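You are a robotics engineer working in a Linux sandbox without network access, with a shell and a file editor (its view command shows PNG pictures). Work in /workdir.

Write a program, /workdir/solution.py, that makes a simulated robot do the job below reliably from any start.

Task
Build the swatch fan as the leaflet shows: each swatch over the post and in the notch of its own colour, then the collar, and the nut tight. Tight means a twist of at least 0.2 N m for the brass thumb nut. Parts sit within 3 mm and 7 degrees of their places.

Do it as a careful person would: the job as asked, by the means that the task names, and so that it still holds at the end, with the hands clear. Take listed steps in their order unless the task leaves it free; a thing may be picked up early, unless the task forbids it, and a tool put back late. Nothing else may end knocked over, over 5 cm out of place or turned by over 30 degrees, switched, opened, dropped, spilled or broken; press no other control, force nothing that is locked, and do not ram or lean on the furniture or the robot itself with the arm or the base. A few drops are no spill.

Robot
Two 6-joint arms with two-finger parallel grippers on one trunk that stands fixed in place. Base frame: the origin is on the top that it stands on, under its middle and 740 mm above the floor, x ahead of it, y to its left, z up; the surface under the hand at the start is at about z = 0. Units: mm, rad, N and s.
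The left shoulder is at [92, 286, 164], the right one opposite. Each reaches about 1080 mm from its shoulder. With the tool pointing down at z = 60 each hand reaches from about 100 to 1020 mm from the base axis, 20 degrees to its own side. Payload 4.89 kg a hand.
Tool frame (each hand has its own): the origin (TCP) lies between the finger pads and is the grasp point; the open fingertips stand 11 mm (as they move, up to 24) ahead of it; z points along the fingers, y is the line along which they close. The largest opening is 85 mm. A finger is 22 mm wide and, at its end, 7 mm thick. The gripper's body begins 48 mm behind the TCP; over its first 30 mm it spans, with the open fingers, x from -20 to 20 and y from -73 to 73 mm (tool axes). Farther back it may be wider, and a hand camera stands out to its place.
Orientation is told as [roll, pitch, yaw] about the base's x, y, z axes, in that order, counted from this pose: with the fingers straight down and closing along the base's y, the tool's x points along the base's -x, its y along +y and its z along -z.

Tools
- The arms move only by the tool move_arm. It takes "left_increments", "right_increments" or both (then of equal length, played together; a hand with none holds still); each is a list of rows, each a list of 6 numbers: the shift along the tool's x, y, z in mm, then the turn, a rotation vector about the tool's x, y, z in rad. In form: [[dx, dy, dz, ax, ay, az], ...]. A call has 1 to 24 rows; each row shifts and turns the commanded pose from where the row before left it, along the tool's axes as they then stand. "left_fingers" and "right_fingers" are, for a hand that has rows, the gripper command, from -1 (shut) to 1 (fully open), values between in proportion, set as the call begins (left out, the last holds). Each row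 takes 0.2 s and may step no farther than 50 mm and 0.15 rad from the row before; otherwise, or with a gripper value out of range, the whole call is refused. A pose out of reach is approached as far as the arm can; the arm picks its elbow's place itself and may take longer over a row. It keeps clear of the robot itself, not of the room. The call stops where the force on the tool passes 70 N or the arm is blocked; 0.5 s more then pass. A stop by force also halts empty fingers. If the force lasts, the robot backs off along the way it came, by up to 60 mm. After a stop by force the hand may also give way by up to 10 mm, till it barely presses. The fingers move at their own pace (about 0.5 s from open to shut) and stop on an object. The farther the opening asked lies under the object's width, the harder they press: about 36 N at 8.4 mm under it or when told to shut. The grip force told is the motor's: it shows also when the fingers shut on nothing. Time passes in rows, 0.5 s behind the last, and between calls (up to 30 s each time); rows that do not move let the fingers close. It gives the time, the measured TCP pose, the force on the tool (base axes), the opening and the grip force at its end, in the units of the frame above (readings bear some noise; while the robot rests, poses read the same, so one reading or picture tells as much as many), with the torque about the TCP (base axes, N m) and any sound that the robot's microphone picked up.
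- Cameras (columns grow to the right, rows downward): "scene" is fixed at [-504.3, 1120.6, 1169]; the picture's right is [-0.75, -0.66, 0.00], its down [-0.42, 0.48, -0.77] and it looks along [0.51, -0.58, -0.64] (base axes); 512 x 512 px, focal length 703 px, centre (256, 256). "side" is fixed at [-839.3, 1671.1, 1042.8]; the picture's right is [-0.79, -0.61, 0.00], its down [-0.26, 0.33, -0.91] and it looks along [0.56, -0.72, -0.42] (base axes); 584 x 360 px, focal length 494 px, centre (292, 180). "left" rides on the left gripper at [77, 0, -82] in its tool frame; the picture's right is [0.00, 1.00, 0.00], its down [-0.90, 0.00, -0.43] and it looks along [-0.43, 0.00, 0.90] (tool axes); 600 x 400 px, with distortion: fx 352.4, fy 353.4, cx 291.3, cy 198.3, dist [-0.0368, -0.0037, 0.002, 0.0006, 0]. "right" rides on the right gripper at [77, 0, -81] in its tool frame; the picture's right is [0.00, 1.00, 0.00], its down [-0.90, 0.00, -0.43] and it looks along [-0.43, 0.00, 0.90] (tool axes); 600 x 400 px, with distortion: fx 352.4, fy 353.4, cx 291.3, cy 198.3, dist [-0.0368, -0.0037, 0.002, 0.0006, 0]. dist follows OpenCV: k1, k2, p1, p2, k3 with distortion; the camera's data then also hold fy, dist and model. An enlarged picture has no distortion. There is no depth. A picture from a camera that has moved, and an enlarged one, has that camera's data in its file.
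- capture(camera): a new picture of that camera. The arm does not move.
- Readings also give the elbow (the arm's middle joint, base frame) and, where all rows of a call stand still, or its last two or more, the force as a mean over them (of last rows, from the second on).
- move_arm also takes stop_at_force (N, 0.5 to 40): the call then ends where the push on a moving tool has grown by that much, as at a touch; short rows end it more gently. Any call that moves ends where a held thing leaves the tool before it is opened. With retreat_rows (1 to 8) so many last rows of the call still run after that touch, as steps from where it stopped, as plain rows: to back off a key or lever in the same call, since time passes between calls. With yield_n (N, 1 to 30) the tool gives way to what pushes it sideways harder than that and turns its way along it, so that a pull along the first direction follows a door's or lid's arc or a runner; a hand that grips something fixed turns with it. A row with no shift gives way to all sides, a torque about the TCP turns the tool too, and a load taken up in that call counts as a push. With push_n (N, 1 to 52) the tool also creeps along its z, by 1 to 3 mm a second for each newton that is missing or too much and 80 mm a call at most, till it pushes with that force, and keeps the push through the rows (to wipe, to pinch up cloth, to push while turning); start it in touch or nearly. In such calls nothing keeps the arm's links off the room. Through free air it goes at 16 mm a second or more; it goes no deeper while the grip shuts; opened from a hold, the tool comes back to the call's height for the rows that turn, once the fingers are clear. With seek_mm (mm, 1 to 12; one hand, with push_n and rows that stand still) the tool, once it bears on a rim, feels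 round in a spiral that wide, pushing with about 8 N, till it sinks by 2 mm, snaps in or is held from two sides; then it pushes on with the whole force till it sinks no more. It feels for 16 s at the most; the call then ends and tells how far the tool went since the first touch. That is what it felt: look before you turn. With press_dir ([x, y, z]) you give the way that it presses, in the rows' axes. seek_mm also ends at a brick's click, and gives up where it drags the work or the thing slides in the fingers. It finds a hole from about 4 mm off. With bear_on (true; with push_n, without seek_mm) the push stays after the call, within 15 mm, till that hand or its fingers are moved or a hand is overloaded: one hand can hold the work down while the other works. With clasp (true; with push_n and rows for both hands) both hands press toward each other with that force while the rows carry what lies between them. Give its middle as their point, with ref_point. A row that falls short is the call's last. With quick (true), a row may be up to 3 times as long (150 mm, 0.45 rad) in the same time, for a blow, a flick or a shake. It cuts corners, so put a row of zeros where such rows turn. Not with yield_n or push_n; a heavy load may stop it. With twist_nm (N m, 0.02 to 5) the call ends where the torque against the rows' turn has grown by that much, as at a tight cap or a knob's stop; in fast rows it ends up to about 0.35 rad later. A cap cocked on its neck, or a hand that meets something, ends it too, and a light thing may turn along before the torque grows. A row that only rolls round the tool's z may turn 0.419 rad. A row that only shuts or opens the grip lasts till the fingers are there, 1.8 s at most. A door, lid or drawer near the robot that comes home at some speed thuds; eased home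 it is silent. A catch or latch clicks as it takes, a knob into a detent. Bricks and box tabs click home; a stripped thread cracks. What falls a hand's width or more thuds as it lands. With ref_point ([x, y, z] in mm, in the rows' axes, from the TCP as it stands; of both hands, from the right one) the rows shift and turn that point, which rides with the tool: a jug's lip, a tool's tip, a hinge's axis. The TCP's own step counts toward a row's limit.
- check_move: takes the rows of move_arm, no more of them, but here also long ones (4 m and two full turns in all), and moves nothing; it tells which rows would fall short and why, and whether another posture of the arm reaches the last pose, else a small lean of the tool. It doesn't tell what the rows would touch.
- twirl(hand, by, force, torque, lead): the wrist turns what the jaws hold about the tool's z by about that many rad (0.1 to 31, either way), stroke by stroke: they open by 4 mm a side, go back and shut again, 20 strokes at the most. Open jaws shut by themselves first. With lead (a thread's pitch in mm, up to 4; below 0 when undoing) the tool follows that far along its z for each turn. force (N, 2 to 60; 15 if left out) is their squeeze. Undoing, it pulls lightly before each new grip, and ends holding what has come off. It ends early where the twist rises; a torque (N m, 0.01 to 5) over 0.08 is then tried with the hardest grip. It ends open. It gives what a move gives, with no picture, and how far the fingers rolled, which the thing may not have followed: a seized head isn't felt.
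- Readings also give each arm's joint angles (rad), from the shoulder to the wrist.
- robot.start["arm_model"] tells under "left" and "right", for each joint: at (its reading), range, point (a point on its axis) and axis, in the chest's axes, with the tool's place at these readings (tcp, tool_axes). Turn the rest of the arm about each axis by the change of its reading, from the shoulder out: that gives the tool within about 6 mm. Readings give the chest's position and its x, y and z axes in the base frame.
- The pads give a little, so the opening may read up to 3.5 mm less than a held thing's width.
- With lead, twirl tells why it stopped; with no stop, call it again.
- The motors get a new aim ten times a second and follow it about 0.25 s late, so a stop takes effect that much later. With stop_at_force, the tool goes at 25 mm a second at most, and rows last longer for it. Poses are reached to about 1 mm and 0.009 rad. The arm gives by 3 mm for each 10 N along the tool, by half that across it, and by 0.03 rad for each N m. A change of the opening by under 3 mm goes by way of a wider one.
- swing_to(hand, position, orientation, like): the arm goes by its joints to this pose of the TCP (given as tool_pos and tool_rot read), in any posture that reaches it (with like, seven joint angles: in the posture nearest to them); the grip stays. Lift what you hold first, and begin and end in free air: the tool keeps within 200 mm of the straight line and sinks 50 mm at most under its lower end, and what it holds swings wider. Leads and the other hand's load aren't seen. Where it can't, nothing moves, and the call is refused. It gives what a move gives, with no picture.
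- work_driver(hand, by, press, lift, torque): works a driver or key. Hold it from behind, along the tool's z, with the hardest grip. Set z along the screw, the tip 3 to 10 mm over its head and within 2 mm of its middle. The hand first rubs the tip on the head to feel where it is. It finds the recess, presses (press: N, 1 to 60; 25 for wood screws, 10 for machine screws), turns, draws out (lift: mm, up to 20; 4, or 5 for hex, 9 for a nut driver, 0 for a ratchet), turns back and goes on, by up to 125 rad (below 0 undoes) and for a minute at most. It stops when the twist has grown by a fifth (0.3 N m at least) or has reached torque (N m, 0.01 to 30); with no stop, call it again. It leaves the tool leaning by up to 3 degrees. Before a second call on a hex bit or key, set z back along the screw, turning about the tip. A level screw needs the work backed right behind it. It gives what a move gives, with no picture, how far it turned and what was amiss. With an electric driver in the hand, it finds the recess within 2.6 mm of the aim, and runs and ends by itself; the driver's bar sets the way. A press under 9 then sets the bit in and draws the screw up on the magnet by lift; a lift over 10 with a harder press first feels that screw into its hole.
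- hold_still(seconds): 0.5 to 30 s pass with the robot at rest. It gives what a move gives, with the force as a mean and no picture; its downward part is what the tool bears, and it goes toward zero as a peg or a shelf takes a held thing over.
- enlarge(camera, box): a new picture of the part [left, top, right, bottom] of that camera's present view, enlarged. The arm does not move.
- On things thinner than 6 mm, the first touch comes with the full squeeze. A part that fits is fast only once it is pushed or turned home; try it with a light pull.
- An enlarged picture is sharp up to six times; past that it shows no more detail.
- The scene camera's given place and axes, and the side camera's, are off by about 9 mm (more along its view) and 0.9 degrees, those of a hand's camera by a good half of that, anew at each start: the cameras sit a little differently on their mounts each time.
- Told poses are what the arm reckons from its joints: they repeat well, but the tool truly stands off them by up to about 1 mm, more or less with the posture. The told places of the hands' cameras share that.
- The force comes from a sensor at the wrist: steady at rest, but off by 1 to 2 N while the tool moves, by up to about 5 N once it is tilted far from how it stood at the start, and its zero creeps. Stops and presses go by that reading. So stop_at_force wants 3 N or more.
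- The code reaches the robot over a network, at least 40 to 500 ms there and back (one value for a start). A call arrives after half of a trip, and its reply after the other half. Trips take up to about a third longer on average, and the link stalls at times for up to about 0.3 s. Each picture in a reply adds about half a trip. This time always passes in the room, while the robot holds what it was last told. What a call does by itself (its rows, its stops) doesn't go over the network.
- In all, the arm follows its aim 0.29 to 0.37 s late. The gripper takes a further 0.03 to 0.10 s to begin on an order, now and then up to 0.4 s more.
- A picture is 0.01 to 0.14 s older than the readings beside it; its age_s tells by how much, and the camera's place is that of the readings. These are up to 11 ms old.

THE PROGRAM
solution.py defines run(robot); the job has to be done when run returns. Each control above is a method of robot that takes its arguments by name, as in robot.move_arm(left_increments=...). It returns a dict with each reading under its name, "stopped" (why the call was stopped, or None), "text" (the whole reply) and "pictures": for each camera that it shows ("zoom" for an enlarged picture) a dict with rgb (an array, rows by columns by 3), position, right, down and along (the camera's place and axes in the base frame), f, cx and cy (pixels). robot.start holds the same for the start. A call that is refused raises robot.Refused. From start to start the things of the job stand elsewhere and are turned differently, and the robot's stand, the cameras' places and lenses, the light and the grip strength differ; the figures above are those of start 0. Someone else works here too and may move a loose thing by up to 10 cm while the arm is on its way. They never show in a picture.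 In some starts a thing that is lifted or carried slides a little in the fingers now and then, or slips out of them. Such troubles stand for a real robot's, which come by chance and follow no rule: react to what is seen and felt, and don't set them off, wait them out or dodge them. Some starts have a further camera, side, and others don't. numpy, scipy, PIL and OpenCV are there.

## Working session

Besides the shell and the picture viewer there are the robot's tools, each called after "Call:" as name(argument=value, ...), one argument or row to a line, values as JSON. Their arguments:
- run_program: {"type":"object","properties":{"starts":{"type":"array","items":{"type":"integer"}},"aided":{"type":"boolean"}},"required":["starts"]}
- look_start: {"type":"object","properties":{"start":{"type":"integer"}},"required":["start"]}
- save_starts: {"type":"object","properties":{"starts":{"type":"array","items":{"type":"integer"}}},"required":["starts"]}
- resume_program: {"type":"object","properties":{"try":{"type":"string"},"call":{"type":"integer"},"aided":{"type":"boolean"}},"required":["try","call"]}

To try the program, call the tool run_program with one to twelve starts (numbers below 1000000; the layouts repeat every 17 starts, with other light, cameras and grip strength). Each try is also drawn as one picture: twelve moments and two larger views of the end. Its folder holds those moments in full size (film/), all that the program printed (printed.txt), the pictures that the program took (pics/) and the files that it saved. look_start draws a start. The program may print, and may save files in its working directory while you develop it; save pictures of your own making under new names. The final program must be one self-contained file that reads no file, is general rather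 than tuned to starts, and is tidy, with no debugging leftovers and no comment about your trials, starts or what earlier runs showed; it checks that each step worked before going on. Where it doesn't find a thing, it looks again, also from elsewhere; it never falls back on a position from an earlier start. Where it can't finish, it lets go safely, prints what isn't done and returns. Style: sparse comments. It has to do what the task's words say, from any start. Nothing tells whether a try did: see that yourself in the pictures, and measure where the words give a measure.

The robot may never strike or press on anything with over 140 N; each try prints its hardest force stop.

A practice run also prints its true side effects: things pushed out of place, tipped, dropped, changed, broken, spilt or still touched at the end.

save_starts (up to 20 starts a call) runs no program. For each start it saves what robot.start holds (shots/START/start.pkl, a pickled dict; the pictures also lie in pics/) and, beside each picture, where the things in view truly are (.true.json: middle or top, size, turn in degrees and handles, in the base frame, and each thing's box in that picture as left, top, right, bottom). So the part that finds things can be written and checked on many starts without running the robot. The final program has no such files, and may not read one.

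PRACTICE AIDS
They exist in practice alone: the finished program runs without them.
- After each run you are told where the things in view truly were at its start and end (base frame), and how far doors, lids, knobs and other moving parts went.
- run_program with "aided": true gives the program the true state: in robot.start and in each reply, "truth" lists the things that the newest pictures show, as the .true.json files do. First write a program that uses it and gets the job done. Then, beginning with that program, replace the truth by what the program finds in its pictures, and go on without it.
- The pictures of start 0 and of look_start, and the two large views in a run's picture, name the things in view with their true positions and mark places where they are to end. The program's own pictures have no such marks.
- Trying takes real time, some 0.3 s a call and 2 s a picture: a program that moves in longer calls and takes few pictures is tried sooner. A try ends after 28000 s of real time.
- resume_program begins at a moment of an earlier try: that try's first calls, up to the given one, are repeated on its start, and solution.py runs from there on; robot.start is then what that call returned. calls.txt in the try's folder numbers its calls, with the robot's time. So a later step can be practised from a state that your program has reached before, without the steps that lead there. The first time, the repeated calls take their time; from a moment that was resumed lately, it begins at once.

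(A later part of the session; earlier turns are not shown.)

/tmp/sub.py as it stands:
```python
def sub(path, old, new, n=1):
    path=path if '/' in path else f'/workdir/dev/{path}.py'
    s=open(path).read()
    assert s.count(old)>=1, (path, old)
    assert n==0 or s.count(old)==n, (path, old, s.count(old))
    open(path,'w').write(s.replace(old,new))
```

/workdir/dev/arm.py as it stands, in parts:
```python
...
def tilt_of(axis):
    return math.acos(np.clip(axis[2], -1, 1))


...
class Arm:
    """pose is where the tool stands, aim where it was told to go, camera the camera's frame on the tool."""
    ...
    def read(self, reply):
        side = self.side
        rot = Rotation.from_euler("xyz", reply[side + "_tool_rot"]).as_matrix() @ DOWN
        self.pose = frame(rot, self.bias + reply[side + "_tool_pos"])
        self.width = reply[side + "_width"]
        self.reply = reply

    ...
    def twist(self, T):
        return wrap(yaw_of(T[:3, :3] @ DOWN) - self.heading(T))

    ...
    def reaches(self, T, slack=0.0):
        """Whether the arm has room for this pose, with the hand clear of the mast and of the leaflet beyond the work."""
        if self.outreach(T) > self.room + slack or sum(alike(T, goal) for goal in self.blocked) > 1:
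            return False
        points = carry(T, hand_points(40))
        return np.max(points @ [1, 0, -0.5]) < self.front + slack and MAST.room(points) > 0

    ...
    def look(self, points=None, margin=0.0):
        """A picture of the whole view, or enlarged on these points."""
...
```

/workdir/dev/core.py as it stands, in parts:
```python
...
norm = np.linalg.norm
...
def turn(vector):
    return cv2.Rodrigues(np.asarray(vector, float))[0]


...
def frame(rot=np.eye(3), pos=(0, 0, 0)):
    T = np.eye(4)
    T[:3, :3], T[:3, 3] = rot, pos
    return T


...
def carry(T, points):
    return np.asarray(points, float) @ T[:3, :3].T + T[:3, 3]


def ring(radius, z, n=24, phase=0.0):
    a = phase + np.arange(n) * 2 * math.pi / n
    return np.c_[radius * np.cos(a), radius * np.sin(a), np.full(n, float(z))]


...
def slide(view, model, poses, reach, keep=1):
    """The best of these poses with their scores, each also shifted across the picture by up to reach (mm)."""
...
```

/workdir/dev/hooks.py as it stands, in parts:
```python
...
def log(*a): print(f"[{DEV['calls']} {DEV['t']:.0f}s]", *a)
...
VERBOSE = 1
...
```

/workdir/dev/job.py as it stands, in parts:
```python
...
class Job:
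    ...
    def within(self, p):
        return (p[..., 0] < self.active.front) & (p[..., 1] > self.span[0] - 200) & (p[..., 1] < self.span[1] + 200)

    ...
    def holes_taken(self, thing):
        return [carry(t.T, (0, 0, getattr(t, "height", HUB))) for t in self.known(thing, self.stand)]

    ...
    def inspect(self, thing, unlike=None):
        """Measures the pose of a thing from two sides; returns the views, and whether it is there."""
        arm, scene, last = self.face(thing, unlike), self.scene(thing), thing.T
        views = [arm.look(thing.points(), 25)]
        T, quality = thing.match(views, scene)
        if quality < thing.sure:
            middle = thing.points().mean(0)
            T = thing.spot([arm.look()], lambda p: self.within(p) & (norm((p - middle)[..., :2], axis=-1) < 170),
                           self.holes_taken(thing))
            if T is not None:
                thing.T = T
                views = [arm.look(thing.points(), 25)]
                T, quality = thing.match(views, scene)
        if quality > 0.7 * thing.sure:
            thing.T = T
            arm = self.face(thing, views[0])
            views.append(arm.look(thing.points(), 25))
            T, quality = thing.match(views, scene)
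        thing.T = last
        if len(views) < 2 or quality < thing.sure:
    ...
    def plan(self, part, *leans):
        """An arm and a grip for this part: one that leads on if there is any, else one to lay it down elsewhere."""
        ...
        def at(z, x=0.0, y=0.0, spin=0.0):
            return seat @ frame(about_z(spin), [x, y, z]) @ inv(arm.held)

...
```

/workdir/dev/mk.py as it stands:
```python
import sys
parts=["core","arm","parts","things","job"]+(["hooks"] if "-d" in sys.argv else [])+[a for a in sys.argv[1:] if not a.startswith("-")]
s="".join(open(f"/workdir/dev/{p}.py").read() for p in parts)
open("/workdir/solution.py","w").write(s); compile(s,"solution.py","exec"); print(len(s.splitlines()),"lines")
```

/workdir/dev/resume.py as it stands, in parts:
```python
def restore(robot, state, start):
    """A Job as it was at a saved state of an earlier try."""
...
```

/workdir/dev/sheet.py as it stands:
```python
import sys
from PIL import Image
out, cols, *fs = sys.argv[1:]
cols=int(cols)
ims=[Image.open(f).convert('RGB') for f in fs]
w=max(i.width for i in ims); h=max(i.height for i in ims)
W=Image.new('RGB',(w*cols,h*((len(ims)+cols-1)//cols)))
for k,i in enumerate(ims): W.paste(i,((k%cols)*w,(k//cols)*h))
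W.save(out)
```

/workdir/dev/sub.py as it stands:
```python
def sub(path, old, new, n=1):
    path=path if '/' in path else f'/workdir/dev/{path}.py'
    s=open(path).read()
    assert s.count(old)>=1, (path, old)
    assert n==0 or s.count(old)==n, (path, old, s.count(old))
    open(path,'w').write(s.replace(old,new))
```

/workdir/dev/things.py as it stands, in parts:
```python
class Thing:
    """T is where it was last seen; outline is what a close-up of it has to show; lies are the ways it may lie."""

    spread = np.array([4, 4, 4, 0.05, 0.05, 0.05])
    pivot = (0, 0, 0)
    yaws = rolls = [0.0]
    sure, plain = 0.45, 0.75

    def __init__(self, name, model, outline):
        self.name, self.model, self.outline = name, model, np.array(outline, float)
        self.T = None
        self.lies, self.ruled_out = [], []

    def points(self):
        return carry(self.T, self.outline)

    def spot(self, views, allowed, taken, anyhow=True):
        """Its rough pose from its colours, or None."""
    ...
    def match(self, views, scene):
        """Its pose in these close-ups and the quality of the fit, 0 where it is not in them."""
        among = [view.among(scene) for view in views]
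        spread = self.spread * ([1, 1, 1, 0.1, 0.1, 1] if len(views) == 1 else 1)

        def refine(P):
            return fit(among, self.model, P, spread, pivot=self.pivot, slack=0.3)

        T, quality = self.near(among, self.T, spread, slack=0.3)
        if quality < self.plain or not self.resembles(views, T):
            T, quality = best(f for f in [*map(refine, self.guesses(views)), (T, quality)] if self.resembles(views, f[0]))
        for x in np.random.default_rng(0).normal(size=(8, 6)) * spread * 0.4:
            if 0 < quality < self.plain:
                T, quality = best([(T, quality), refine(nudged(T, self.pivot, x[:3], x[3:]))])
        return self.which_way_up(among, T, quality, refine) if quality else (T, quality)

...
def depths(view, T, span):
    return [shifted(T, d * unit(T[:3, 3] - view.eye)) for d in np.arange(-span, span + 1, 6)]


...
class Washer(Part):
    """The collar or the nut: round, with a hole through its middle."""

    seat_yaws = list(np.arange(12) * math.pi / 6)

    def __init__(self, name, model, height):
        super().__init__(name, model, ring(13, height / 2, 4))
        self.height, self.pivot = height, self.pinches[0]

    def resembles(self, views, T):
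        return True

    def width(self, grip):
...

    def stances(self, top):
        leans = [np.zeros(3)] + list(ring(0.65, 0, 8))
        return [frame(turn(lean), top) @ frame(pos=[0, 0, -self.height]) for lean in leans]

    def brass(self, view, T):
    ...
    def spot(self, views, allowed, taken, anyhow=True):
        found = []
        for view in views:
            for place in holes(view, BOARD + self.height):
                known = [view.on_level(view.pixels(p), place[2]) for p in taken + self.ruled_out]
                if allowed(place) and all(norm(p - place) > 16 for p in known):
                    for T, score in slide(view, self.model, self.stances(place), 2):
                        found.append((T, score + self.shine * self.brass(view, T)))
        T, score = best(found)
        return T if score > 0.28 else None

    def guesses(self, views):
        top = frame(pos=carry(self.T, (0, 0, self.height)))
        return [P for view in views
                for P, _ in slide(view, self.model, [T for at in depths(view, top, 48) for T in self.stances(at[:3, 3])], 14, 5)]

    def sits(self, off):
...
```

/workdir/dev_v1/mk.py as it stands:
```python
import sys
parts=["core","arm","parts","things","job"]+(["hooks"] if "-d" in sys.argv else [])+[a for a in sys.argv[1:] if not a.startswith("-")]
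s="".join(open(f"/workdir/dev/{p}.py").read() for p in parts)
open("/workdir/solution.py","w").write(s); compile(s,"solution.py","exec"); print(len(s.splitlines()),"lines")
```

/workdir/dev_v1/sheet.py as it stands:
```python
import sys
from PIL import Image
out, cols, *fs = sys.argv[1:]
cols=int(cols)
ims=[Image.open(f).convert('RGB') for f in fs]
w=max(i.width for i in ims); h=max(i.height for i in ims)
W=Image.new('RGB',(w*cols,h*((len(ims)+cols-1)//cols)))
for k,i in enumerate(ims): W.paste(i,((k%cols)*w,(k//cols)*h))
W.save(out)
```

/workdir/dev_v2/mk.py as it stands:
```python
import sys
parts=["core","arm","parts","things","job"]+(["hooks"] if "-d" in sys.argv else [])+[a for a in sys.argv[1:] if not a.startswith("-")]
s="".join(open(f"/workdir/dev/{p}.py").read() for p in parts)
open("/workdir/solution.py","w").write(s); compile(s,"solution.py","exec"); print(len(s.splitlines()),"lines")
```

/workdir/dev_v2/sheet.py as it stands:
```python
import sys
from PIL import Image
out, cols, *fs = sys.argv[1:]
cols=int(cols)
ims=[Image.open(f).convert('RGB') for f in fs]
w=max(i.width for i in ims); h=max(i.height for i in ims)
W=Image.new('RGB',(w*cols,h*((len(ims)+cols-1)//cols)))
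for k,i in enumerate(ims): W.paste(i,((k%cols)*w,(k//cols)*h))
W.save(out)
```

Call:
run_program(
  starts=[12,2],
  aided=true,
)

```text
start 12: the program crashed; ended at 57 s after 37 calls; force stops 0; side effects: none; picture: runs/035_start12/film.png
truly, at the start (base frame, mm): swatch stand middle [297.0, 10.0, 40.0], turned 30.0 degrees; red swatch middle [337.0, -214.0, 18.0], turned -88.0 degrees; orange swatch middle [322.0, 226.0, 18.0], turned -88.0 degrees; yellow swatch middle [341.0, -334.0, 18.0], turned -88.0 degrees; green swatch middle [320.0, 286.0, 18.0], turned -88.0 degrees; blue swatch middle [339.0, -274.0, 18.0], turned -88.0 degrees; purple swatch middle [324.0, 166.0, 18.0], turned -88.0 degrees; steel collar middle [154.0, 181.0, 10.0], turned 140.0 degrees; brass thumb nut middle [393.0, -173.0, 13.0], turned -13.0 degrees; swatch fan leaflet middle [593.0, -76.0, 133.0], turned -91.0 degrees; grey work board middle [299.0, -25.0, 8.0], turned -88.0 degrees
truly, at the end (base frame, mm): swatch stand middle [297.0, 10.0, 40.0], turned 30.0 degrees; red swatch middle [337.0, -214.0, 18.0], turned -88.0 degrees; orange swatch middle [322.0, 226.0, 18.0], turned -88.0 degrees; yellow swatch middle [341.0, -334.0, 18.0], turned -88.0 degrees; green swatch middle [320.0, 286.0, 18.0], turned -88.0 degrees; blue swatch middle [339.0, -274.0, 18.0], turned -88.0 degrees; purple swatch middle [324.0, 166.0, 18.0], turned -88.0 degrees; steel collar middle [154.0, 181.0, 10.0], turned 140.0 degrees; brass thumb nut middle [393.0, -173.0, 13.0], turned -13.0 degrees; grey work board middle [299.0, -25.0, 8.0], turned -88.0 degrees; swatch fan leaflet middle [593.0, -76.0, 133.0], turned -91.0 degrees; folded purple t-shirt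 middle [222.0, 758.0, 29.0], turned -89.0 degrees
Traceback (most recent call last):
  File "solution.py", line 1709, in run
    try: step()
         ~~~~^^
  File "solution.py", line 1690, in one
    job.locate(red); red.overturned = True
    ~~~~~~~~~~^^^^^
  File "solution.py", line 1211, in locate
    views, there = self.inspect(thing, views[0])
                   ~~~~~~~~~~~~^^^^^^^^^^^^^^^^^
  File "solution.py", line 1174, in inspect
    T, quality = thing.match(views, scene)
                 ~~~~~~~~~~~^^^^^^^^^^^^^^
  File "solution.py", line 1580, in <lambda>
    setattr(cls, name, lambda *a, **k: g(f, *a, **k))
                                       ~^^^^^^^^^^^^
  File "solution.py", line 1586, in _
    log(f"#{DEV['n']} match {s.name} x{len(views)} q={q:.2f}", six(T) if T is not None else None, err(s, T), "OVERTURNED" * getattr(s, "overturned", False), f"cpu {time.process_time()-t0:.1f}")
                                                                                                             ~~~~~~~~~~~~~^~~~~~~~~~~~~~~~~~~~~~~~~~~~~~~~~
TypeError: can't multiply sequence by non-int of type 'numpy.bool'

start 2: the program crashed; ended at 110 s after 56 calls; force stops 0; side effects: none; picture: runs/035_start2/film.png
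truly, at the start (base frame, mm): swatch stand middle [145.0, -743.0, 38.0], turned -19.0 degrees; red swatch middle [358.0, -880.0, 18.0], turned -93.0 degrees; orange swatch middle [378.0, -441.0, 18.0], turned -93.0 degrees; yellow swatch middle [353.0, -1000.0, 18.0], turned -93.0 degrees; green swatch middle [381.0, -381.0, 18.0], turned -93.0 degrees; blue swatch middle [355.0, -940.0, 18.0], turned -93.0 degrees; purple swatch middle [376.0, -501.0, 18.0], turned -93.0 degrees; steel collar middle [403.0, -324.0, 10.0], turned 63.0 degrees; brass thumb nut middle [358.0, -596.0, 13.0], turned 44.0 degrees; folded purple t-shirt middle [272.0, 108.0, 29.0], turned -89.0 degrees; folded purple t-shirt middle [279.0, 111.0, 9.0], turned -91.0 degrees; grey work board middle [336.0, -689.0, 8.0], turned -93.0 degrees
truly, at the end (base frame, mm): swatch stand middle [145.0, -743.0, 38.0], turned -19.0 degrees; red swatch middle [358.0, -880.0, 18.0], turned -93.0 degrees; orange swatch middle [378.0, -441.0, 18.0], turned -93.0 degrees; yellow swatch middle [353.0, -1000.0, 18.0], turned -93.0 degrees; green swatch middle [381.0, -381.0, 18.0], turned -93.0 degrees; blue swatch middle [355.0, -940.0, 18.0], turned -93.0 degrees; purple swatch middle [376.0, -501.0, 18.0], turned -93.0 degrees; steel collar middle [403.0, -324.0, 10.0], turned 63.0 degrees; brass thumb nut middle [358.0, -596.0, 13.0], turned 44.0 degrees; grey work board middle [336.0, -689.0, 8.0], turned -93.0 degrees; swatch fan leaflet middle [621.0, -704.0, 133.0], turned -90.0 degrees; folded purple t-shirt middle [272.0, 108.0, 29.0], turned -89.0 degrees; folded purple t-shirt middle [279.0, 111.0, 9.0], turned -91.0 degrees
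Traceback (most recent call last):
  File "solution.py", line 1709, in run
    try: step()
         ~~~~^^
  File "solution.py", line 1690, in one
    job.locate(red); red.overturned = True
    ~~~~~~~~~~^^^^^
  File "solution.py", line 1211, in locate
    views, there = self.inspect(thing, views[0])
                   ~~~~~~~~~~~~^^^^^^^^^^^^^^^^^
  File "solution.py", line 1174, in inspect
    T, quality = thing.match(views, scene)
                 ~~~~~~~~~~~^^^^^^^^^^^^^^
  File "solution.py", line 1580, in <lambda>
    setattr(cls, name, lambda *a, **k: g(f, *a, **k))
                                       ~^^^^^^^^^^^^
  File "solution.py", line 1586, in _
    log(f"#{DEV['n']} match {s.name} x{len(views)} q={q:.2f}", six(T) if T is not None else None, err(s, T), "OVERTURNED" * getattr(s, "overturned", False), f"cpu {time.process_time()-t0:.1f}")
                                                                                                             ~~~~~~~~~~~~~^~~~~~~~~~~~~~~~~~~~~~~~~~~~~~~~~
TypeError: can't multiply sequence by non-int of type 'numpy.bool'
```

```bash
cd /workdir; sed -i 's/"OVERTURNED" \* getattr(s, "overturned", False)/"OVERTURNED" * int(getattr(s, "overturned", False))/' dev/hooks.py; python3 dev/mk.py -d x_rescue; python3 -m pyflakes solution.py 2>/dev/null | head
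```

```text
1712 lines
```

Call:
run_program(
  starts=[12,2],
  aided=true,
)

```text
start 12: the program crashed; ended at 332 s after 245 calls; force stops 0; side effects: none; picture: runs/036_start12/film.png
truly, at the start (base frame, mm): swatch stand middle [297.0, 10.0, 40.0], turned 30.0 degrees; red swatch middle [337.0, -214.0, 18.0], turned -88.0 degrees; orange swatch middle [322.0, 226.0, 18.0], turned -88.0 degrees; yellow swatch middle [341.0, -334.0, 18.0], turned -88.0 degrees; green swatch middle [320.0, 286.0, 18.0], turned -88.0 degrees; blue swatch middle [339.0, -274.0, 18.0], turned -88.0 degrees; purple swatch middle [324.0, 166.0, 18.0], turned -88.0 degrees; steel collar middle [154.0, 181.0, 10.0], turned 140.0 degrees; brass thumb nut middle [393.0, -173.0, 13.0], turned -13.0 degrees; swatch fan leaflet middle [593.0, -76.0, 133.0], turned -91.0 degrees; grey work board middle [299.0, -25.0, 8.0], turned -88.0 degrees
truly, at the end (base frame, mm): swatch stand middle [297.0, 10.0, 40.0], turned 30.0 degrees; red swatch middle [255.0, -11.0, 27.0], turned 80.0 degrees; orange swatch middle [322.0, 226.0, 18.0], turned -88.0 degrees; yellow swatch middle [341.0, -334.0, 18.0], turned -88.0 degrees; green swatch middle [320.0, 286.0, 18.0], turned -88.0 degrees; blue swatch middle [339.0, -274.0, 18.0], turned -88.0 degrees; purple swatch middle [324.0, 166.0, 18.0], turned -88.0 degrees; steel collar middle [154.0, 181.0, 10.0], turned 140.0 degrees; brass thumb nut middle [328.0, -220.0, 18.0], turned -119.0 degrees; grey work board middle [299.0, -25.0, 8.0], turned -88.0 degrees; swatch fan leaflet middle [593.0, -76.0, 133.0], turned -91.0 degrees; folded purple t-shirt middle [222.0, 758.0, 29.0], turned -89.0 degrees
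Traceback (most recent call last):
  File "solution.py", line 1709, in run
    try: step()
         ~~~~^^
  File "solution.py", line 1699, in two
    relay(nut); record(nut); relay(nut); record(nut)
    ~~~~~^^^^^
  File "solution.py", line 1685, in relay
    job.pick(part); job.set_down(job.active); job.locate(part)
                                              ~~~~~~~~~~^^^^^^
  File "solution.py", line 1211, in locate
    views, there = self.inspect(thing, views[0])
                   ~~~~~~~~~~~~^^^^^^^^^^^^^^^^^
  File "solution.py", line 1185, in inspect
    arm = self.face(thing, views[0])
  File "solution.py", line 1161, in face
    for arm in self.by_handiness(thing.points()[:, 1].mean()):
                                 ~~~~~~~~~~~~^^
  File "solution.py", line 852, in points
    return carry(self.T, self.outline)
  File "solution.py", line 64, in carry
    return np.asarray(points, float) @ T[:3, :3].T + T[:3, 3]
                                       ~^^^^^^^^
TypeError: 'NoneType' object is not subscriptable

start 2: the program crashed; ended at 315 s after 164 calls; force stops 0; side effects: none; picture: runs/036_start2/film.png
truly, at the start (base frame, mm): swatch stand middle [145.0, -743.0, 38.0], turned -19.0 degrees; red swatch middle [358.0, -880.0, 18.0], turned -93.0 degrees; orange swatch middle [378.0, -441.0, 18.0], turned -93.0 degrees; yellow swatch middle [353.0, -1000.0, 18.0], turned -93.0 degrees; green swatch middle [381.0, -381.0, 18.0], turned -93.0 degrees; blue swatch middle [355.0, -940.0, 18.0], turned -93.0 degrees; purple swatch middle [376.0, -501.0, 18.0], turned -93.0 degrees; steel collar middle [403.0, -324.0, 10.0], turned 63.0 degrees; brass thumb nut middle [358.0, -596.0, 13.0], turned 44.0 degrees; folded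 purple t-shirt middle [272.0, 108.0, 29.0], turned -89.0 degrees; folded purple t-shirt middle [279.0, 111.0, 9.0], turned -91.0 degrees; grey work board middle [336.0, -689.0, 8.0], turned -93.0 degrees
truly, at the end (base frame, mm): swatch stand middle [145.0, -743.0, 38.0], turned -19.0 degrees; red swatch middle [103.0, -725.0, 23.0], turned 31.0 degrees; orange swatch middle [378.0, -441.0, 18.0], turned -93.0 degrees; yellow swatch middle [352.0, -1000.0, 18.0], turned -93.0 degrees; green swatch middle [381.0, -381.0, 18.0], turned -93.0 degrees; blue swatch middle [355.0, -940.0, 18.0], turned -93.0 degrees; purple swatch middle [376.0, -501.0, 18.0], turned -93.0 degrees; steel collar middle [403.0, -324.0, 10.0], turned 63.0 degrees; brass thumb nut middle [349.0, -884.0, 18.0], turned 56.0 degrees; grey work board middle [336.0, -689.0, 8.0], turned -93.0 degrees; folded purple t-shirt middle [272.0, 108.0, 29.0], turned -89.0 degrees; swatch fan leaflet middle [621.0, -704.0, 133.0], turned -90.0 degrees; folded purple t-shirt middle [279.0, 111.0, 9.0], turned -91.0 degrees
Traceback (most recent call last):
  File "solution.py", line 1709, in run
    try: step()
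         ~~~~^^
  File "solution.py", line 1699, in two
    relay(nut); record(nut); relay(nut); record(nut)
    ~~~~~^^^^^
  File "solution.py", line 1685, in relay
    job.pick(part); job.set_down(job.active); job.locate(part)
                                              ~~~~~~~~~~^^^^^^
  File "solution.py", line 1211, in locate
    views, there = self.inspect(thing, views[0])
                   ~~~~~~~~~~~~^^^^^^^^^^^^^^^^^
  File "solution.py", line 1185, in inspect
    arm = self.face(thing, views[0])
  File "solution.py", line 1161, in face
    for arm in self.by_handiness(thing.points()[:, 1].mean()):
                                 ~~~~~~~~~~~~^^
  File "solution.py", line 852, in points
    return carry(self.T, self.outline)
  File "solution.py", line 64, in carry
    return np.asarray(points, float) @ T[:3, :3].T + T[:3, 3]
                                       ~^^^^^^^^
TypeError: 'NoneType' object is not subscriptable
```

```bash
cd /workdir; cut -c1-230 runs/036_start12/log.txt | grep -v "   down" | tail -n +4; echo; cut -c1-230 runs/036_start2/log.txt | grep -v "   down" | tail -n +4
```

```text
[26 30s] explored [('stand', 'err [-1.21  4.08 -5.62]'), ('red swatch', 'err [-0.6  -0.78  1.55]'), ('orange swatch', 'err [-2.05  1.21 -2.51]'), ('yellow swatch', 'err [-3.51  1.44  0.06]'), ('green swatch', 'err [-2.84  0.25 -2.
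[29 42s] #1 match stand x1 q=0.76 [314.93 -20.14   5.98] [  0.01  -0.07 119.6 ] err [-0.11  1.56  0.  ]  cpu 0.3
[32 48s] #2 match stand x2 q=0.77 [315.05 -20.66   6.04] [  0.07  -0.09 119.62] err [0.01 1.02 0.1 ]  cpu 0.4
[37 57s] #3 match red swatch x1 q=0.93 [ 275.08 -215.46   15.31] [0.01 0.06 1.83] err [-0.95  0.49  0.25]  cpu 0.3
[40 63s] #4 match red swatch x2 q=0.95 [ 274.89 -215.4    15.45] [0.49 0.58 1.79] err [-1.11  0.49 -0.16]  cpu 0.2
[41 63s] plan red swatch right [30.   0.  22.9] [0. 0. 0.] twist -0.23 cpu 0.1
[45 72s] #5 approach red swatch q=0.86 moved [-0.    0.05  0.16] [0.01 0.08 0.03]
[49 79s]    holding 11.9 grip N 24.3
[49 79s] set down red swatch [29.83  0.17 22.33] [   0.46 -179.93   -0.01]
[55 94s]    laid at [ 361.12 -214.1    16.05] [  -0.06   -0.17 -178.71] cpu 0.2
[59 98s] #6 match red swatch x1 q=0.93 [ 360.83 -213.94   14.68] [   0.05   -0.18 -178.44] err [-1.15  0.41 -0.36]  cpu 0.2
[62 104s] #7 match red swatch x2 q=0.94 [ 361.   -213.91   15.58] [   0.74   -0.89 -178.48] err [-1.01  0.5   0.09]  cpu 0.2
[62 104s] TRUTH {'name': 'red swatch', 'centre': [301.0, -216.0, 18.0], 'size': [22.0, 144.0, 6.0], 'yaw': 92.0, 'tilt': 0, 'foot_top_z': [15.0, 22.0]}
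[104 126s] plan red swatch right [30.   0.  22.9] [0. 0. 0.] twist 2.91 cpu 1.0
[108 137s] #8 approach red swatch q=0.89 moved [-0.21 -0.25  0.05] [-0.01  0.17  0.04]
[112 144s]    holding 11.9 grip N 25.1
[112 144s] set down red swatch [29.6   0.81 23.38] [ -0.56 180.     0.19]
[117 154s]    laid at [ 361.88 -213.37   14.86] [   0.18   -0.17 -178.43] cpu 0.2
[121 158s] #9 match red swatch x1 q=0.92 [ 361.28 -212.96   14.62] [   0.27   -0.16 -178.16] err [-0.7   0.09 -0.57]  cpu 0.3
[124 163s] #10 match red swatch x2 q=0.92 [ 361.39 -212.89   15.43] [   0.65   -0.47 -178.19] err [-0.6   0.21 -0.01]  cpu 0.2
[124 163s] TRUTH {'name': 'red swatch', 'centre': [301.0, -215.0, 18.0], 'size': [22.0, 144.0, 6.0], 'yaw': 92.0, 'tilt': 0, 'foot_top_z': [15.0, 22.0]}
[166 186s] plan red swatch right [30.   0.  22.9] [0. 0. 0.] twist 2.92 cpu 1.0
[170 196s] #11 approach red swatch q=0.86 moved [-0.21  0.07  0.21] [-0.01  0.21  0.01]
[174 204s]    holding 11.9 grip N 25.1
[174 204s] set down red swatch [29.99  0.64 23.46] [  0.19 179.94  -0.28]
[179 213s]    laid at [ 361.14 -214.04   15.21] [  -0.01    0.35 -178.75] cpu 0.2
[183 218s] #12 match red swatch x1 q=0.93 [ 360.88 -213.13   14.81] [   0.1     0.35 -178.8 ] err [-1.11  0.58 -0.26]  cpu 0.2
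[186 223s] #13 match red swatch x2 q=0.95 [ 361.01 -213.16   15.03] [   0.64   -0.55 -178.83] err [-1.    0.61 -0.41]  cpu 0.2
[186 223s] TRUTH {'name': 'red swatch', 'centre': [301.0, -215.0, 18.0], 'size': [22.0, 144.0, 6.0], 'yaw': 91.0, 'tilt': 0, 'foot_top_z': [15.0, 22.0]}
[186 223s] ===== red swatch
[189 226s] #14 match red swatch x1 q=0.80 [ 361.02 -213.22   14.8 ] [   0.7    -0.42 -178.86] err [-0.99  0.58 -0.67]  cpu 0.1
[193 233s] #15 match red swatch x2 q=0.80 [ 361.05 -213.41   15.57] [   1.23    0.12 -178.92] err [-0.97  0.43 -0.27]  cpu 0.2
[195 233s] plan red swatch right [30.   0.  22.9] [0. 0. 0.] twist 2.91 cpu 0.1
[199 244s] #16 approach red swatch q=0.98 moved [ 0.12 -0.28  0.15] [ 0.04 -0.18  0.13]
[203 252s]    holding 11.9 grip N 25.1
[207 256s] #17 sight red swatch q=0.90 moved [0.08 0.07 0.43] [-0.06 -0.37 -0.13]
[207 256s] #18 sight stand q=0.80 moved [0.29 0.95 0.45] [0.03 0.03 0.01]
[207 256s]    sight stand fit q=0.82 [314.07 -20.84   6.49] [  0.05  -0.04 119.63]
[217 282s] #19 match red swatch x1 q=0.82 [314.43 -21.15  26.97] [  0.04   0.01 169.75] err [-0.59  0.7   3.  ]  cpu 0.2
[220 288s] #20 match red swatch x2 q=0.87 [314.37 -21.26  24.91] [ -1.55   0.14 169.75] err [-0.7  0.6 -0.2]  cpu 0.3
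[220 288s]    inspect stand fit q=0.74 [314.11 -20.85   6.79] [  0.01   0.01 119.68]
[220 288s] sits red swatch True [-0.32  0.35  0.13] [-0.    1.06  0.07]
[223 292s] #21 match nut x1 q=0.95 [ 392.61 -172.54    6.2 ] [-0.07  0.07  2.44] err [-0.39  0.47 -0.3 ]  cpu 0.2
[226 298s] #22 match nut x2 q=0.97 [ 392.55 -172.47    6.49] [-0.12  0.02  2.42] err [-0.45  0.54 -0.01]  cpu 0.2
[227 298s] plan nut right [ 0.   -9.04 -9.29] [ 100.29 -100.29   42.4 ] twist 0.94 cpu 0.1
[230 305s] #23 approach nut q=0.97 moved [-0.02  0.22 -0.58] [-0.08  0.06  0.01]
[234 313s]    holding 24.5 grip N 24.8
[234 313s] set down nut [-0.69  0.32 12.55] [ 35.62 -35.99 -84.83]
[240 327s]    laid at [ 318.56 -215.67   22.23] [-56.51  96.35 -85.16] cpu 0.1
[244 332s] #24 match nut x1 q=0.40 [ 316.13 -210.77   27.  ] [-63.57  94.12 -89.82] err [-6.22  6.11  8.23]  cpu 0.6

[46 70s] explored [('stand', 'err [-0.21 -1.92  2.48]'), ('red swatch', 'err [1.61 0.64 1.75]'), ('orange swatch', 'err [ 1.8  -0.51 -1.79]'), ('yellow swatch', 'err [ 0.56 -2.27 -0.42]'), ('green swatch', 'err [ 2.98  0.53 -2.24]
[49 98s] #1 match stand x1 q=0.61 [ 134.56 -779.09    4.88] [-0.   -0.13 70.92] err [ 1.43 -1.64  0.94]  cpu 0.3
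[53 105s] #2 match stand x2 q=0.77 [ 134.97 -779.09    4.47] [-1.65 -2.14 71.08] err [ 0.29 -1.51  0.9 ]  cpu 0.4
[56 110s] #3 match red swatch x1 q=0.83 [ 296.98 -878.36   14.78] [-0.08  0.07 -2.59] err [-0.08 -1.11 -0.29]  cpu 0.3
[59 116s] #4 match red swatch x2 q=0.77 [ 297.84 -878.41   16.69] [ 0.21  1.06 -2.74] err [ 0.81 -1.34  0.56]  cpu 0.2
[61 116s] plan red swatch right [115.17   0.    16.9 ] [ 0.   28.65  0.  ] twist 0.94 cpu 0.2
[64 122s] #5 approach red swatch q=0.88 moved [ 0.84  0.15 -0.51] [-0.    0.01  0.18]
[66 126s]    not arrived right (np.float64(1.047263498453985), np.float64(0.006316364498338167)) stopped in row 7 (right hand): the force on the tool changed by as much as was asked; the commanded pose now lies on the row's line, 
[69 131s]    holding 16.8 grip N 27.7
[70 131s] turn over right [ 377.47 -880.24  128.79] [ -1.51 -80.06  -2.28] [ 269.44 -875.7    44.92] [ -0.36 -17.19  -2.69]
[80 155s] #6 match red swatch x1 q=0.77 [ 382.04 -881.54   15.99] [ -0.04   0.01 176.94] err [ 1.12 -1.28  2.96] OVERTURNED cpu 0.5
[83 161s] #7 match red swatch x2 q=0.81 [ 381.31 -881.3    16.66] [ -1.    -0.76 176.98] err [ 0.36 -1.11  2.99] OVERTURNED cpu 0.3
[83 161s] TRUTH {'name': 'red swatch', 'centre': [320.0, -877.0, 16.0], 'size': [22.0, 144.0, 6.0], 'yaw': -93.0, 'tilt': 179, 'foot_top_z': [12.0, 20.0]}
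[83 161s] ===== red swatch
[86 164s] #8 match red swatch x1 q=0.87 [ 380.86 -881.44   15.79] [ -1.1   -0.59 177.03] err [-0.09 -1.3   2.05] OVERTURNED cpu 0.1
[89 170s] #9 match red swatch x2 q=0.81 [ 381.15 -881.08   16.58] [ -1.     0.47 176.88] err [ 0.21 -0.75  2.89] OVERTURNED cpu 0.2
[91 170s] plan red swatch right [119.08   0.    14.52] [ 0.   51.57  0.  ] twist -1.34 cpu 0.3
[94 178s] #10 approach red swatch q=0.90 moved [-0.34 -0.1  -1.32] [-0.04 -0.05  0.04]
[98 185s]    holding 16.8 grip N 27.7
[99 185s] turn over right [ 378.19 -880.59  132.88] [ -1.08 -57.3   -2.11] [ 267.32 -875.93   43.99] [ -0.22 -17.19  -2.35]
[109 210s] #11 match red swatch x1 q=0.78 [ 382.71 -881.05   15.38] [ -0.06   0.01 177.7 ] err [ 1.76 -1.61  0.35]  cpu 0.2
[112 216s] #12 match red swatch x2 q=0.83 [ 381.6  -880.77   16.64] [ -1.05  -0.8  177.75] err [ 0.61 -1.41  0.93]  cpu 0.2
[114 216s] plan red swatch right [30.   0.  22.9] [0. 0. 0.] twist -1.92 cpu 0.1
[117 223s] #13 approach red swatch q=0.96 moved [ 0.05 -0.15 -0.89] [ 0.08 -0.24  0.01]
[121 231s]    holding 12.0 grip N 27.4
[125 235s] #14 sight red swatch q=0.84 moved [-0.21 -0.12  1.03] [0.35 0.28 0.11]
[125 235s] #15 sight stand q=0.80 moved [0.85 0.22 0.18] [-0.03 -0.   -0.03]
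[125 235s]    sight stand fit q=0.73 [ 135.01 -778.23    4.65] [-1.68 -2.16 71.05]
[135 261s] #16 match red swatch x1 q=0.81 [ 134.81 -777.8    26.63] [ -2.75  -1.4  120.83] err [ 0.42 -0.43  5.14]  cpu 0.2
[139 269s] #17 match red swatch x2 q=0.81 [ 134.48 -777.61   24.52] [ -3.88  -0.99 120.82] err [ 0.09 -0.22  1.98]  cpu 0.2
[139 269s]    inspect stand fit q=0.52 [ 134.64 -777.9     6.15] [-1.73 -2.11 70.84]
[139 269s] sits red swatch True [-0.14 -0.68  0.35] [-0.18  0.92  0.02]
[142 274s] #18 match nut x1 q=0.95 [ 359.26 -596.77    7.37] [-0.11 -0.06 -0.95] err [ 1.25 -0.76  0.87]  cpu 0.2
[145 280s] #19 match nut x2 q=0.97 [ 359.47 -596.55    7.33] [ 0.01 -0.46 -1.04] err [ 1.42 -0.55  0.83]  cpu 0.2
[146 280s] plan nut right [ 7.83  4.52 -9.29] [-150.62  -40.36  -63.68] twist 0.25 cpu 0.2
[150 290s] #20 approach nut q=0.97 moved [-0.31  0.01  0.65] [ 0.2  -0.09  0.12]
[154 298s]    holding 23.9 grip N 27.4
[154 298s] set down nut [ 0.16  0.28 12.9 ] [-59.11 -15.41 139.6 ]
[159 309s]    laid at [ 341.54 -879.15   21.7 ] [111.53  -3.05  84.18] cpu 0.1
[163 314s] #21 match nut x1 q=0.36 [ 340.92 -879.98   21.37] [112.25  -4.86  85.37] err [-2.66  0.53  2.54]  cpu 0.6
```

```bash
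cd /workdir; ls runs/036_start12 | tr '\n' ' '; python3 dev/sheet.py /tmp/v.jpg 2 runs/036_start12/dbg_024* runs/036_start2/dbg_021* runs/036_start2/dbg_006* runs/036_start2/dbg_010*; sed -n 60,108p runs/036_start12/calls.txt | cut -c1-150 | head -20
```

```text
calls.txt dbg_001_stand_m1.jpg dbg_002_stand_m2.jpg dbg_003_red.jpg dbg_004_red.jpg dbg_005_red_approach.jpg dbg_006_red.jpg dbg_007_red.jpg dbg_008_red_approach.jpg dbg_009_red.jpg dbg_010_red.jpg dbg_011_red_approach.jpg dbg_012_red.jpg dbg_013_red.jpg dbg_014_red.jpg dbg_015_red.jpg dbg_016_red_approach.jpg dbg_017_red_sight.jpg dbg_018_stand_sight.jpg dbg_019_red.jpg dbg_020_red.jpg dbg_021_nut_m1.jpg dbg_022_nut_m2.jpg dbg_023_nut_approach.jpg dbg_024_nut_m1.jpg film film.png log.txt m_002.pkl m_004.pkl m_007.pkl m_010.pkl m_013.pkl m_015.pkl m_020.pkl m_022.pkl m_024.pkl pics printed.txt solution.py state_red.pkl 60 98.7 s check_move
61 103.6 s move_arm
62 103.7 s enlarge
63 104.2 s check_move
64 109.7 s move_arm
65 110.6 s move_arm
66 110.7 s check_move
67 110.7 s check_move
68 110.8 s check_move
69 110.8 s check_move
70 110.9 s check_move
71 111.0 s check_move
72 114.1 s move_arm
73 114.2 s check_move
74 114.2 s check_move
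75 114.3 s check_move
76 114.4 s check_move
77 114.4 s check_move
78 114.5 s check_move
79 117.6 s move_arm
```

View /tmp/v.jpg

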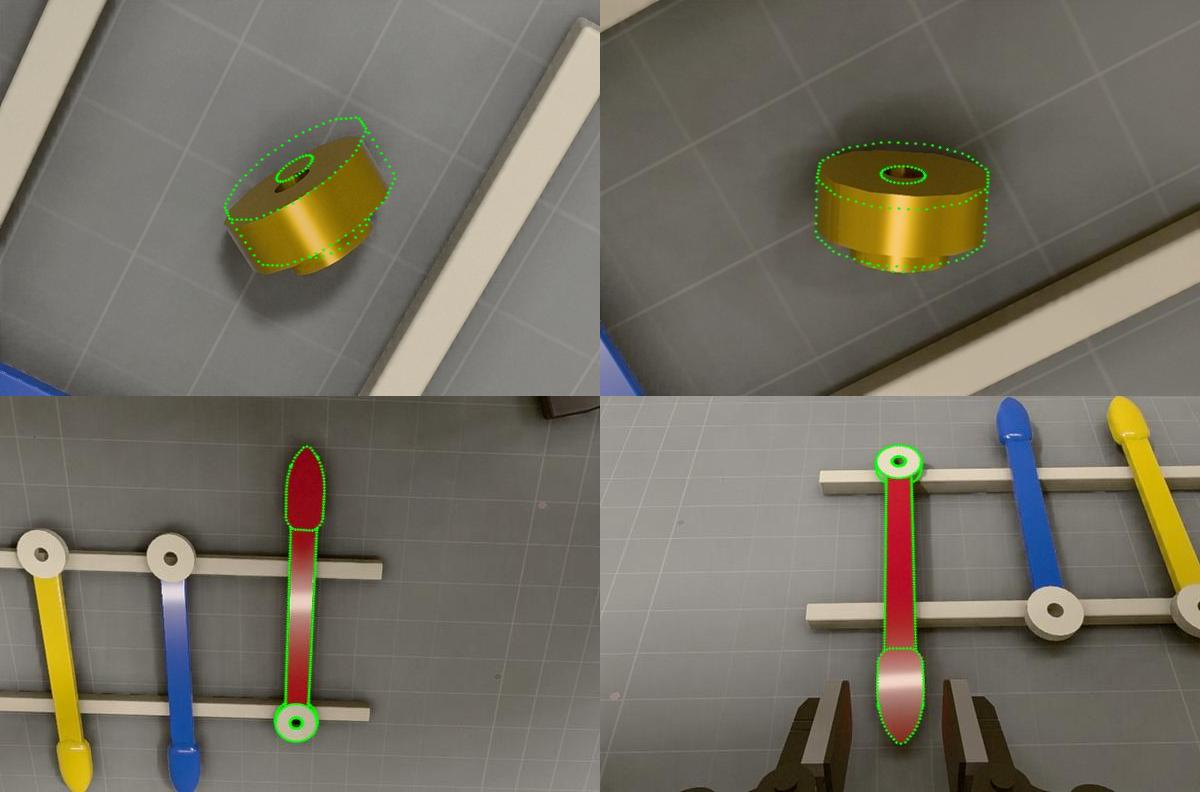

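```bash
cd /workdir; python3 - <<'E'
exec(open('/tmp/sub.py').read())
sub('job','''            T = thing.spot([arm.look()], lambda p: self.within(p) & (norm((p - middle)[..., :2], axis=-1) < 170),
                           self.holes_taken(thing))
            if T is not None:
                thing.T = T
''','''            rough = thing.spot([arm.look()], lambda p: self.within(p) & (norm((p - middle)[..., :2], axis=-1) < 170),
                               self.holes_taken(thing))
            if rough is not None:
                thing.T = rough
''')
sub('things','''    sure, plain = 0.45, 0.75
''','''    sure, plain = 0.45, 0.75
    one_view = [1, 1, 1, 0.1, 0.1, 1]
''')
sub('things',"self.spread * ([1, 1, 1, 0.1, 0.1, 1] if len(views) == 1 else 1)","self.spread * (self.one_view if len(views) == 1 else 1)")
sub('things','''    seat_yaws = list(np.arange(12) * math.pi / 6)
''','''    seat_yaws, one_view = list(np.arange(12) * math.pi / 6), 1
    lying, on_rim = [np.zeros(3), *ring(0.65, 0, 8)], list(ring(math.pi / 2, 0, 16))
''')
sub('things','''    def stances(self, top):
        leans = [np.zeros(3)] + list(ring(0.65, 0, 8))
        return [frame(turn(lean), top) @ frame(pos=[0, 0, -self.height]) for lean in leans]
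''','''    def stances(self, leans, place, z):
        return [frame(turn(lean), place) @ frame(pos=[0, 0, -z]) for lean in leans]
''')
sub('things',"self.stances(place), 2)","self.stances(self.lying, place, self.height), 2)")
sub('things','''        top = frame(pos=carry(self.T, (0, 0, self.height)))
        return [P for view in views
                for P, _ in slide(view, self.model, [T for at in depths(view, top, 48) for T in self.stances(at[:3, 3])], 14, 5)]
''','''        middle, found = frame(pos=carry(self.T, self.pivot)), []
        for view in views:
            for leans, keep in ((self.lying, 5), (self.on_rim, 3)):
                poses = [T for at in depths(view, middle, 48) for T in self.stances(leans, at[:3, 3], self.pivot[2])]
                found += [P for P, _ in slide(view, self.model, poses, 14, keep)]
        return found
''')
E
cat > dev/x_why.py <<'E'


def run(robot):
    global VERBOSE
    robot, job = restore(robot, "/workdir/runs/036_start12/state_red.pkl", 12); VERBOSE = 2
    red = job.swatches[0]; red.overturned = True
    can = Arm.can
    def spy(s, poses):
        log(s.side, [np.r_[T[:3, 3].round(), round(tilt_of(-T[:3, 2]), 1), round(s.twist(T), 1)].tolist() for T in poses[:9]], "".join("ok"[not s.reaches(T, 10)] for T in poses)); return can(s, poses)
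    Arm.can = spy
    job.plan(red)
E
python3 dev/mk.py -d resume x_why
```

```text
1699 lines
```

Call:
resume_program(
  try="036_start12",
  call=186,
  aided=true,
)

```text
start 12: the program ran to its end; ended at 246 s after 42 calls; force stops 0; side effects: none; picture: runs/037_start12/film.png
truly, at the start (base frame, mm): swatch stand middle [297.0, 10.0, 40.0], turned 30.0 degrees; red swatch middle [337.0, -214.0, 18.0], turned -88.0 degrees; orange swatch middle [322.0, 226.0, 18.0], turned -88.0 degrees; yellow swatch middle [341.0, -334.0, 18.0], turned -88.0 degrees; green swatch middle [320.0, 286.0, 18.0], turned -88.0 degrees; blue swatch middle [339.0, -274.0, 18.0], turned -88.0 degrees; purple swatch middle [324.0, 166.0, 18.0], turned -88.0 degrees; steel collar middle [154.0, 181.0, 10.0], turned 140.0 degrees; brass thumb nut middle [393.0, -173.0, 13.0], turned -13.0 degrees; swatch fan leaflet middle [593.0, -76.0, 133.0], turned -91.0 degrees; grey work board middle [299.0, -25.0, 8.0], turned -88.0 degrees
truly, at the end (base frame, mm): swatch stand middle [297.0, 10.0, 40.0], turned 30.0 degrees; red swatch middle [301.0, -215.0, 18.0], turned 91.0 degrees; orange swatch middle [322.0, 226.0, 18.0], turned -88.0 degrees; yellow swatch middle [341.0, -334.0, 18.0], turned -88.0 degrees; green swatch middle [320.0, 286.0, 18.0], turned -88.0 degrees; blue swatch middle [339.0, -274.0, 18.0], turned -88.0 degrees; purple swatch middle [324.0, 166.0, 18.0], turned -88.0 degrees; brass thumb nut middle [393.0, -173.0, 13.0], turned -13.0 degrees; swatch fan leaflet middle [593.0, -76.0, 133.0], turned -91.0 degrees; folded purple t-shirt middle [222.0, 758.0, 29.0], turned -89.0 degrees; folded purple t-shirt middle [229.0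, 761.0, 9.0], turned -91.0 degrees
.8], [244.0, -215.0, 30.0, 0.7, -1.8]] ooooooooo
[224 245s] check left hand would fall short: row 5, 6, 7, 8 (row 5: the arm would meet the other arm; short by 39.0 mm and 0.157 rad; no clear posture reaches the last pose from here; it does with the tool turned by [-0.192, 0.0, -0.175] rad about the base axes)
[224 245s] left [[473.0, 494.0, 250.0, 0.0, 0.0], [461.0, 494.0, 250.0, 0.0, -0.0], [406.0, 317.0, 216.0, 0.1, -0.5], [351.0, 139.0, 181.0, 0.3, -0.9], [295.0, -38.0, 146.0, 0.4, -1.4], [240.0, -216.0, 112.0, 0.5, -1.9], [231.0, -216.0, 112.0, 0.5, -1.8], [231.0, -216.0, 57.0, 0.5, -1.8], [246.0, -215.0, 31.0, 0.5, -1.9]] ooooooooo
[225 245s] check left hand would fall short: row 5, 6, 7, 8 (row 5: the arm would meet the other arm; short by 18.0 mm and 0.07 rad; no clear posture reaches the last pose from here; it does with the tool turned by [-0.227, 0.0, -0.122] rad about the base axes)
[225 245s] left [[473.0, 494.0, 250.0, 0.0, 0.0], [461.0, 494.0, 250.0, 0.0, -0.0], [406.0, 317.0, 216.0, 0.2, 0.3], [351.0, 139.0, 181.0, 0.4, 0.7], [295.0, -38.0, 146.0, 0.5, 1.0], [240.0, -216.0, 112.0, 0.7, 1.3], [224.0, -216.0, 112.0, 0.7, 1.4], [224.0, -216.0, 53.0, 0.7, 1.4], [244.0, -215.0, 30.0, 0.7, 1.3]] ooooooooo
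[226 245s] check left hand would fall short: row 5, 6, 7, 8 (row 5: the arm would meet the other arm; short by 37.0 mm and 0.035 rad; no clear posture reaches the last pose from here; it does with the tool turned by [-0.192, 0.0, -0.175] rad about the base axes)
[226 245s] left [[473.0, 494.0, 250.0, 0.0, 0.0], [461.0, 494.0, 250.0, 0.0, -0.0], [406.0, 317.0, 216.0, 0.1, 0.3], [351.0, 139.0, 181.0, 0.3, 0.6], [295.0, -38.0, 146.0, 0.4, 1.0], [240.0, -216.0, 112.0, 0.5, 1.3], [231.0, -216.0, 112.0, 0.5, 1.3], [231.0, -216.0, 57.0, 0.5, 1.3], [246.0, -215.0, 31.0, 0.5, 1.3]] ooooooooo
[227 245s] check left hand would fall short: row 5, 6, 7, 8 (row 5: the arm would meet the other arm; short by 27.0 mm and 0.017 rad; no clear posture reaches the last pose from here; it does with the tool turned by [-0.227, 0.0, -0.122] rad about the base axes)
[227 245s] right [[479.0, -389.0, 250.0, 0.0, 0.0], [461.0, -389.0, 250.0, 0.0, 0.0], [429.0, -345.0, 216.0, 0.0, 0.7], [396.0, -301.0, 181.0, 0.0, 1.5], [363.0, -257.0, 146.0, 0.0, 2.2], [331.0, -213.0, 112.0, 0.0, 2.9], [331.0, -213.0, 112.0, 0.0, 2.9], [331.0, -213.0, 68.0, 0.0, 2.9], [331.0, -214.0, 38.0, 0.0, 2.9]] ooooooooo
[228 245s] plan red swatch right [30.   0.  22.9] [0. 0. 0.] twist 2.91 cpu 1.2
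```

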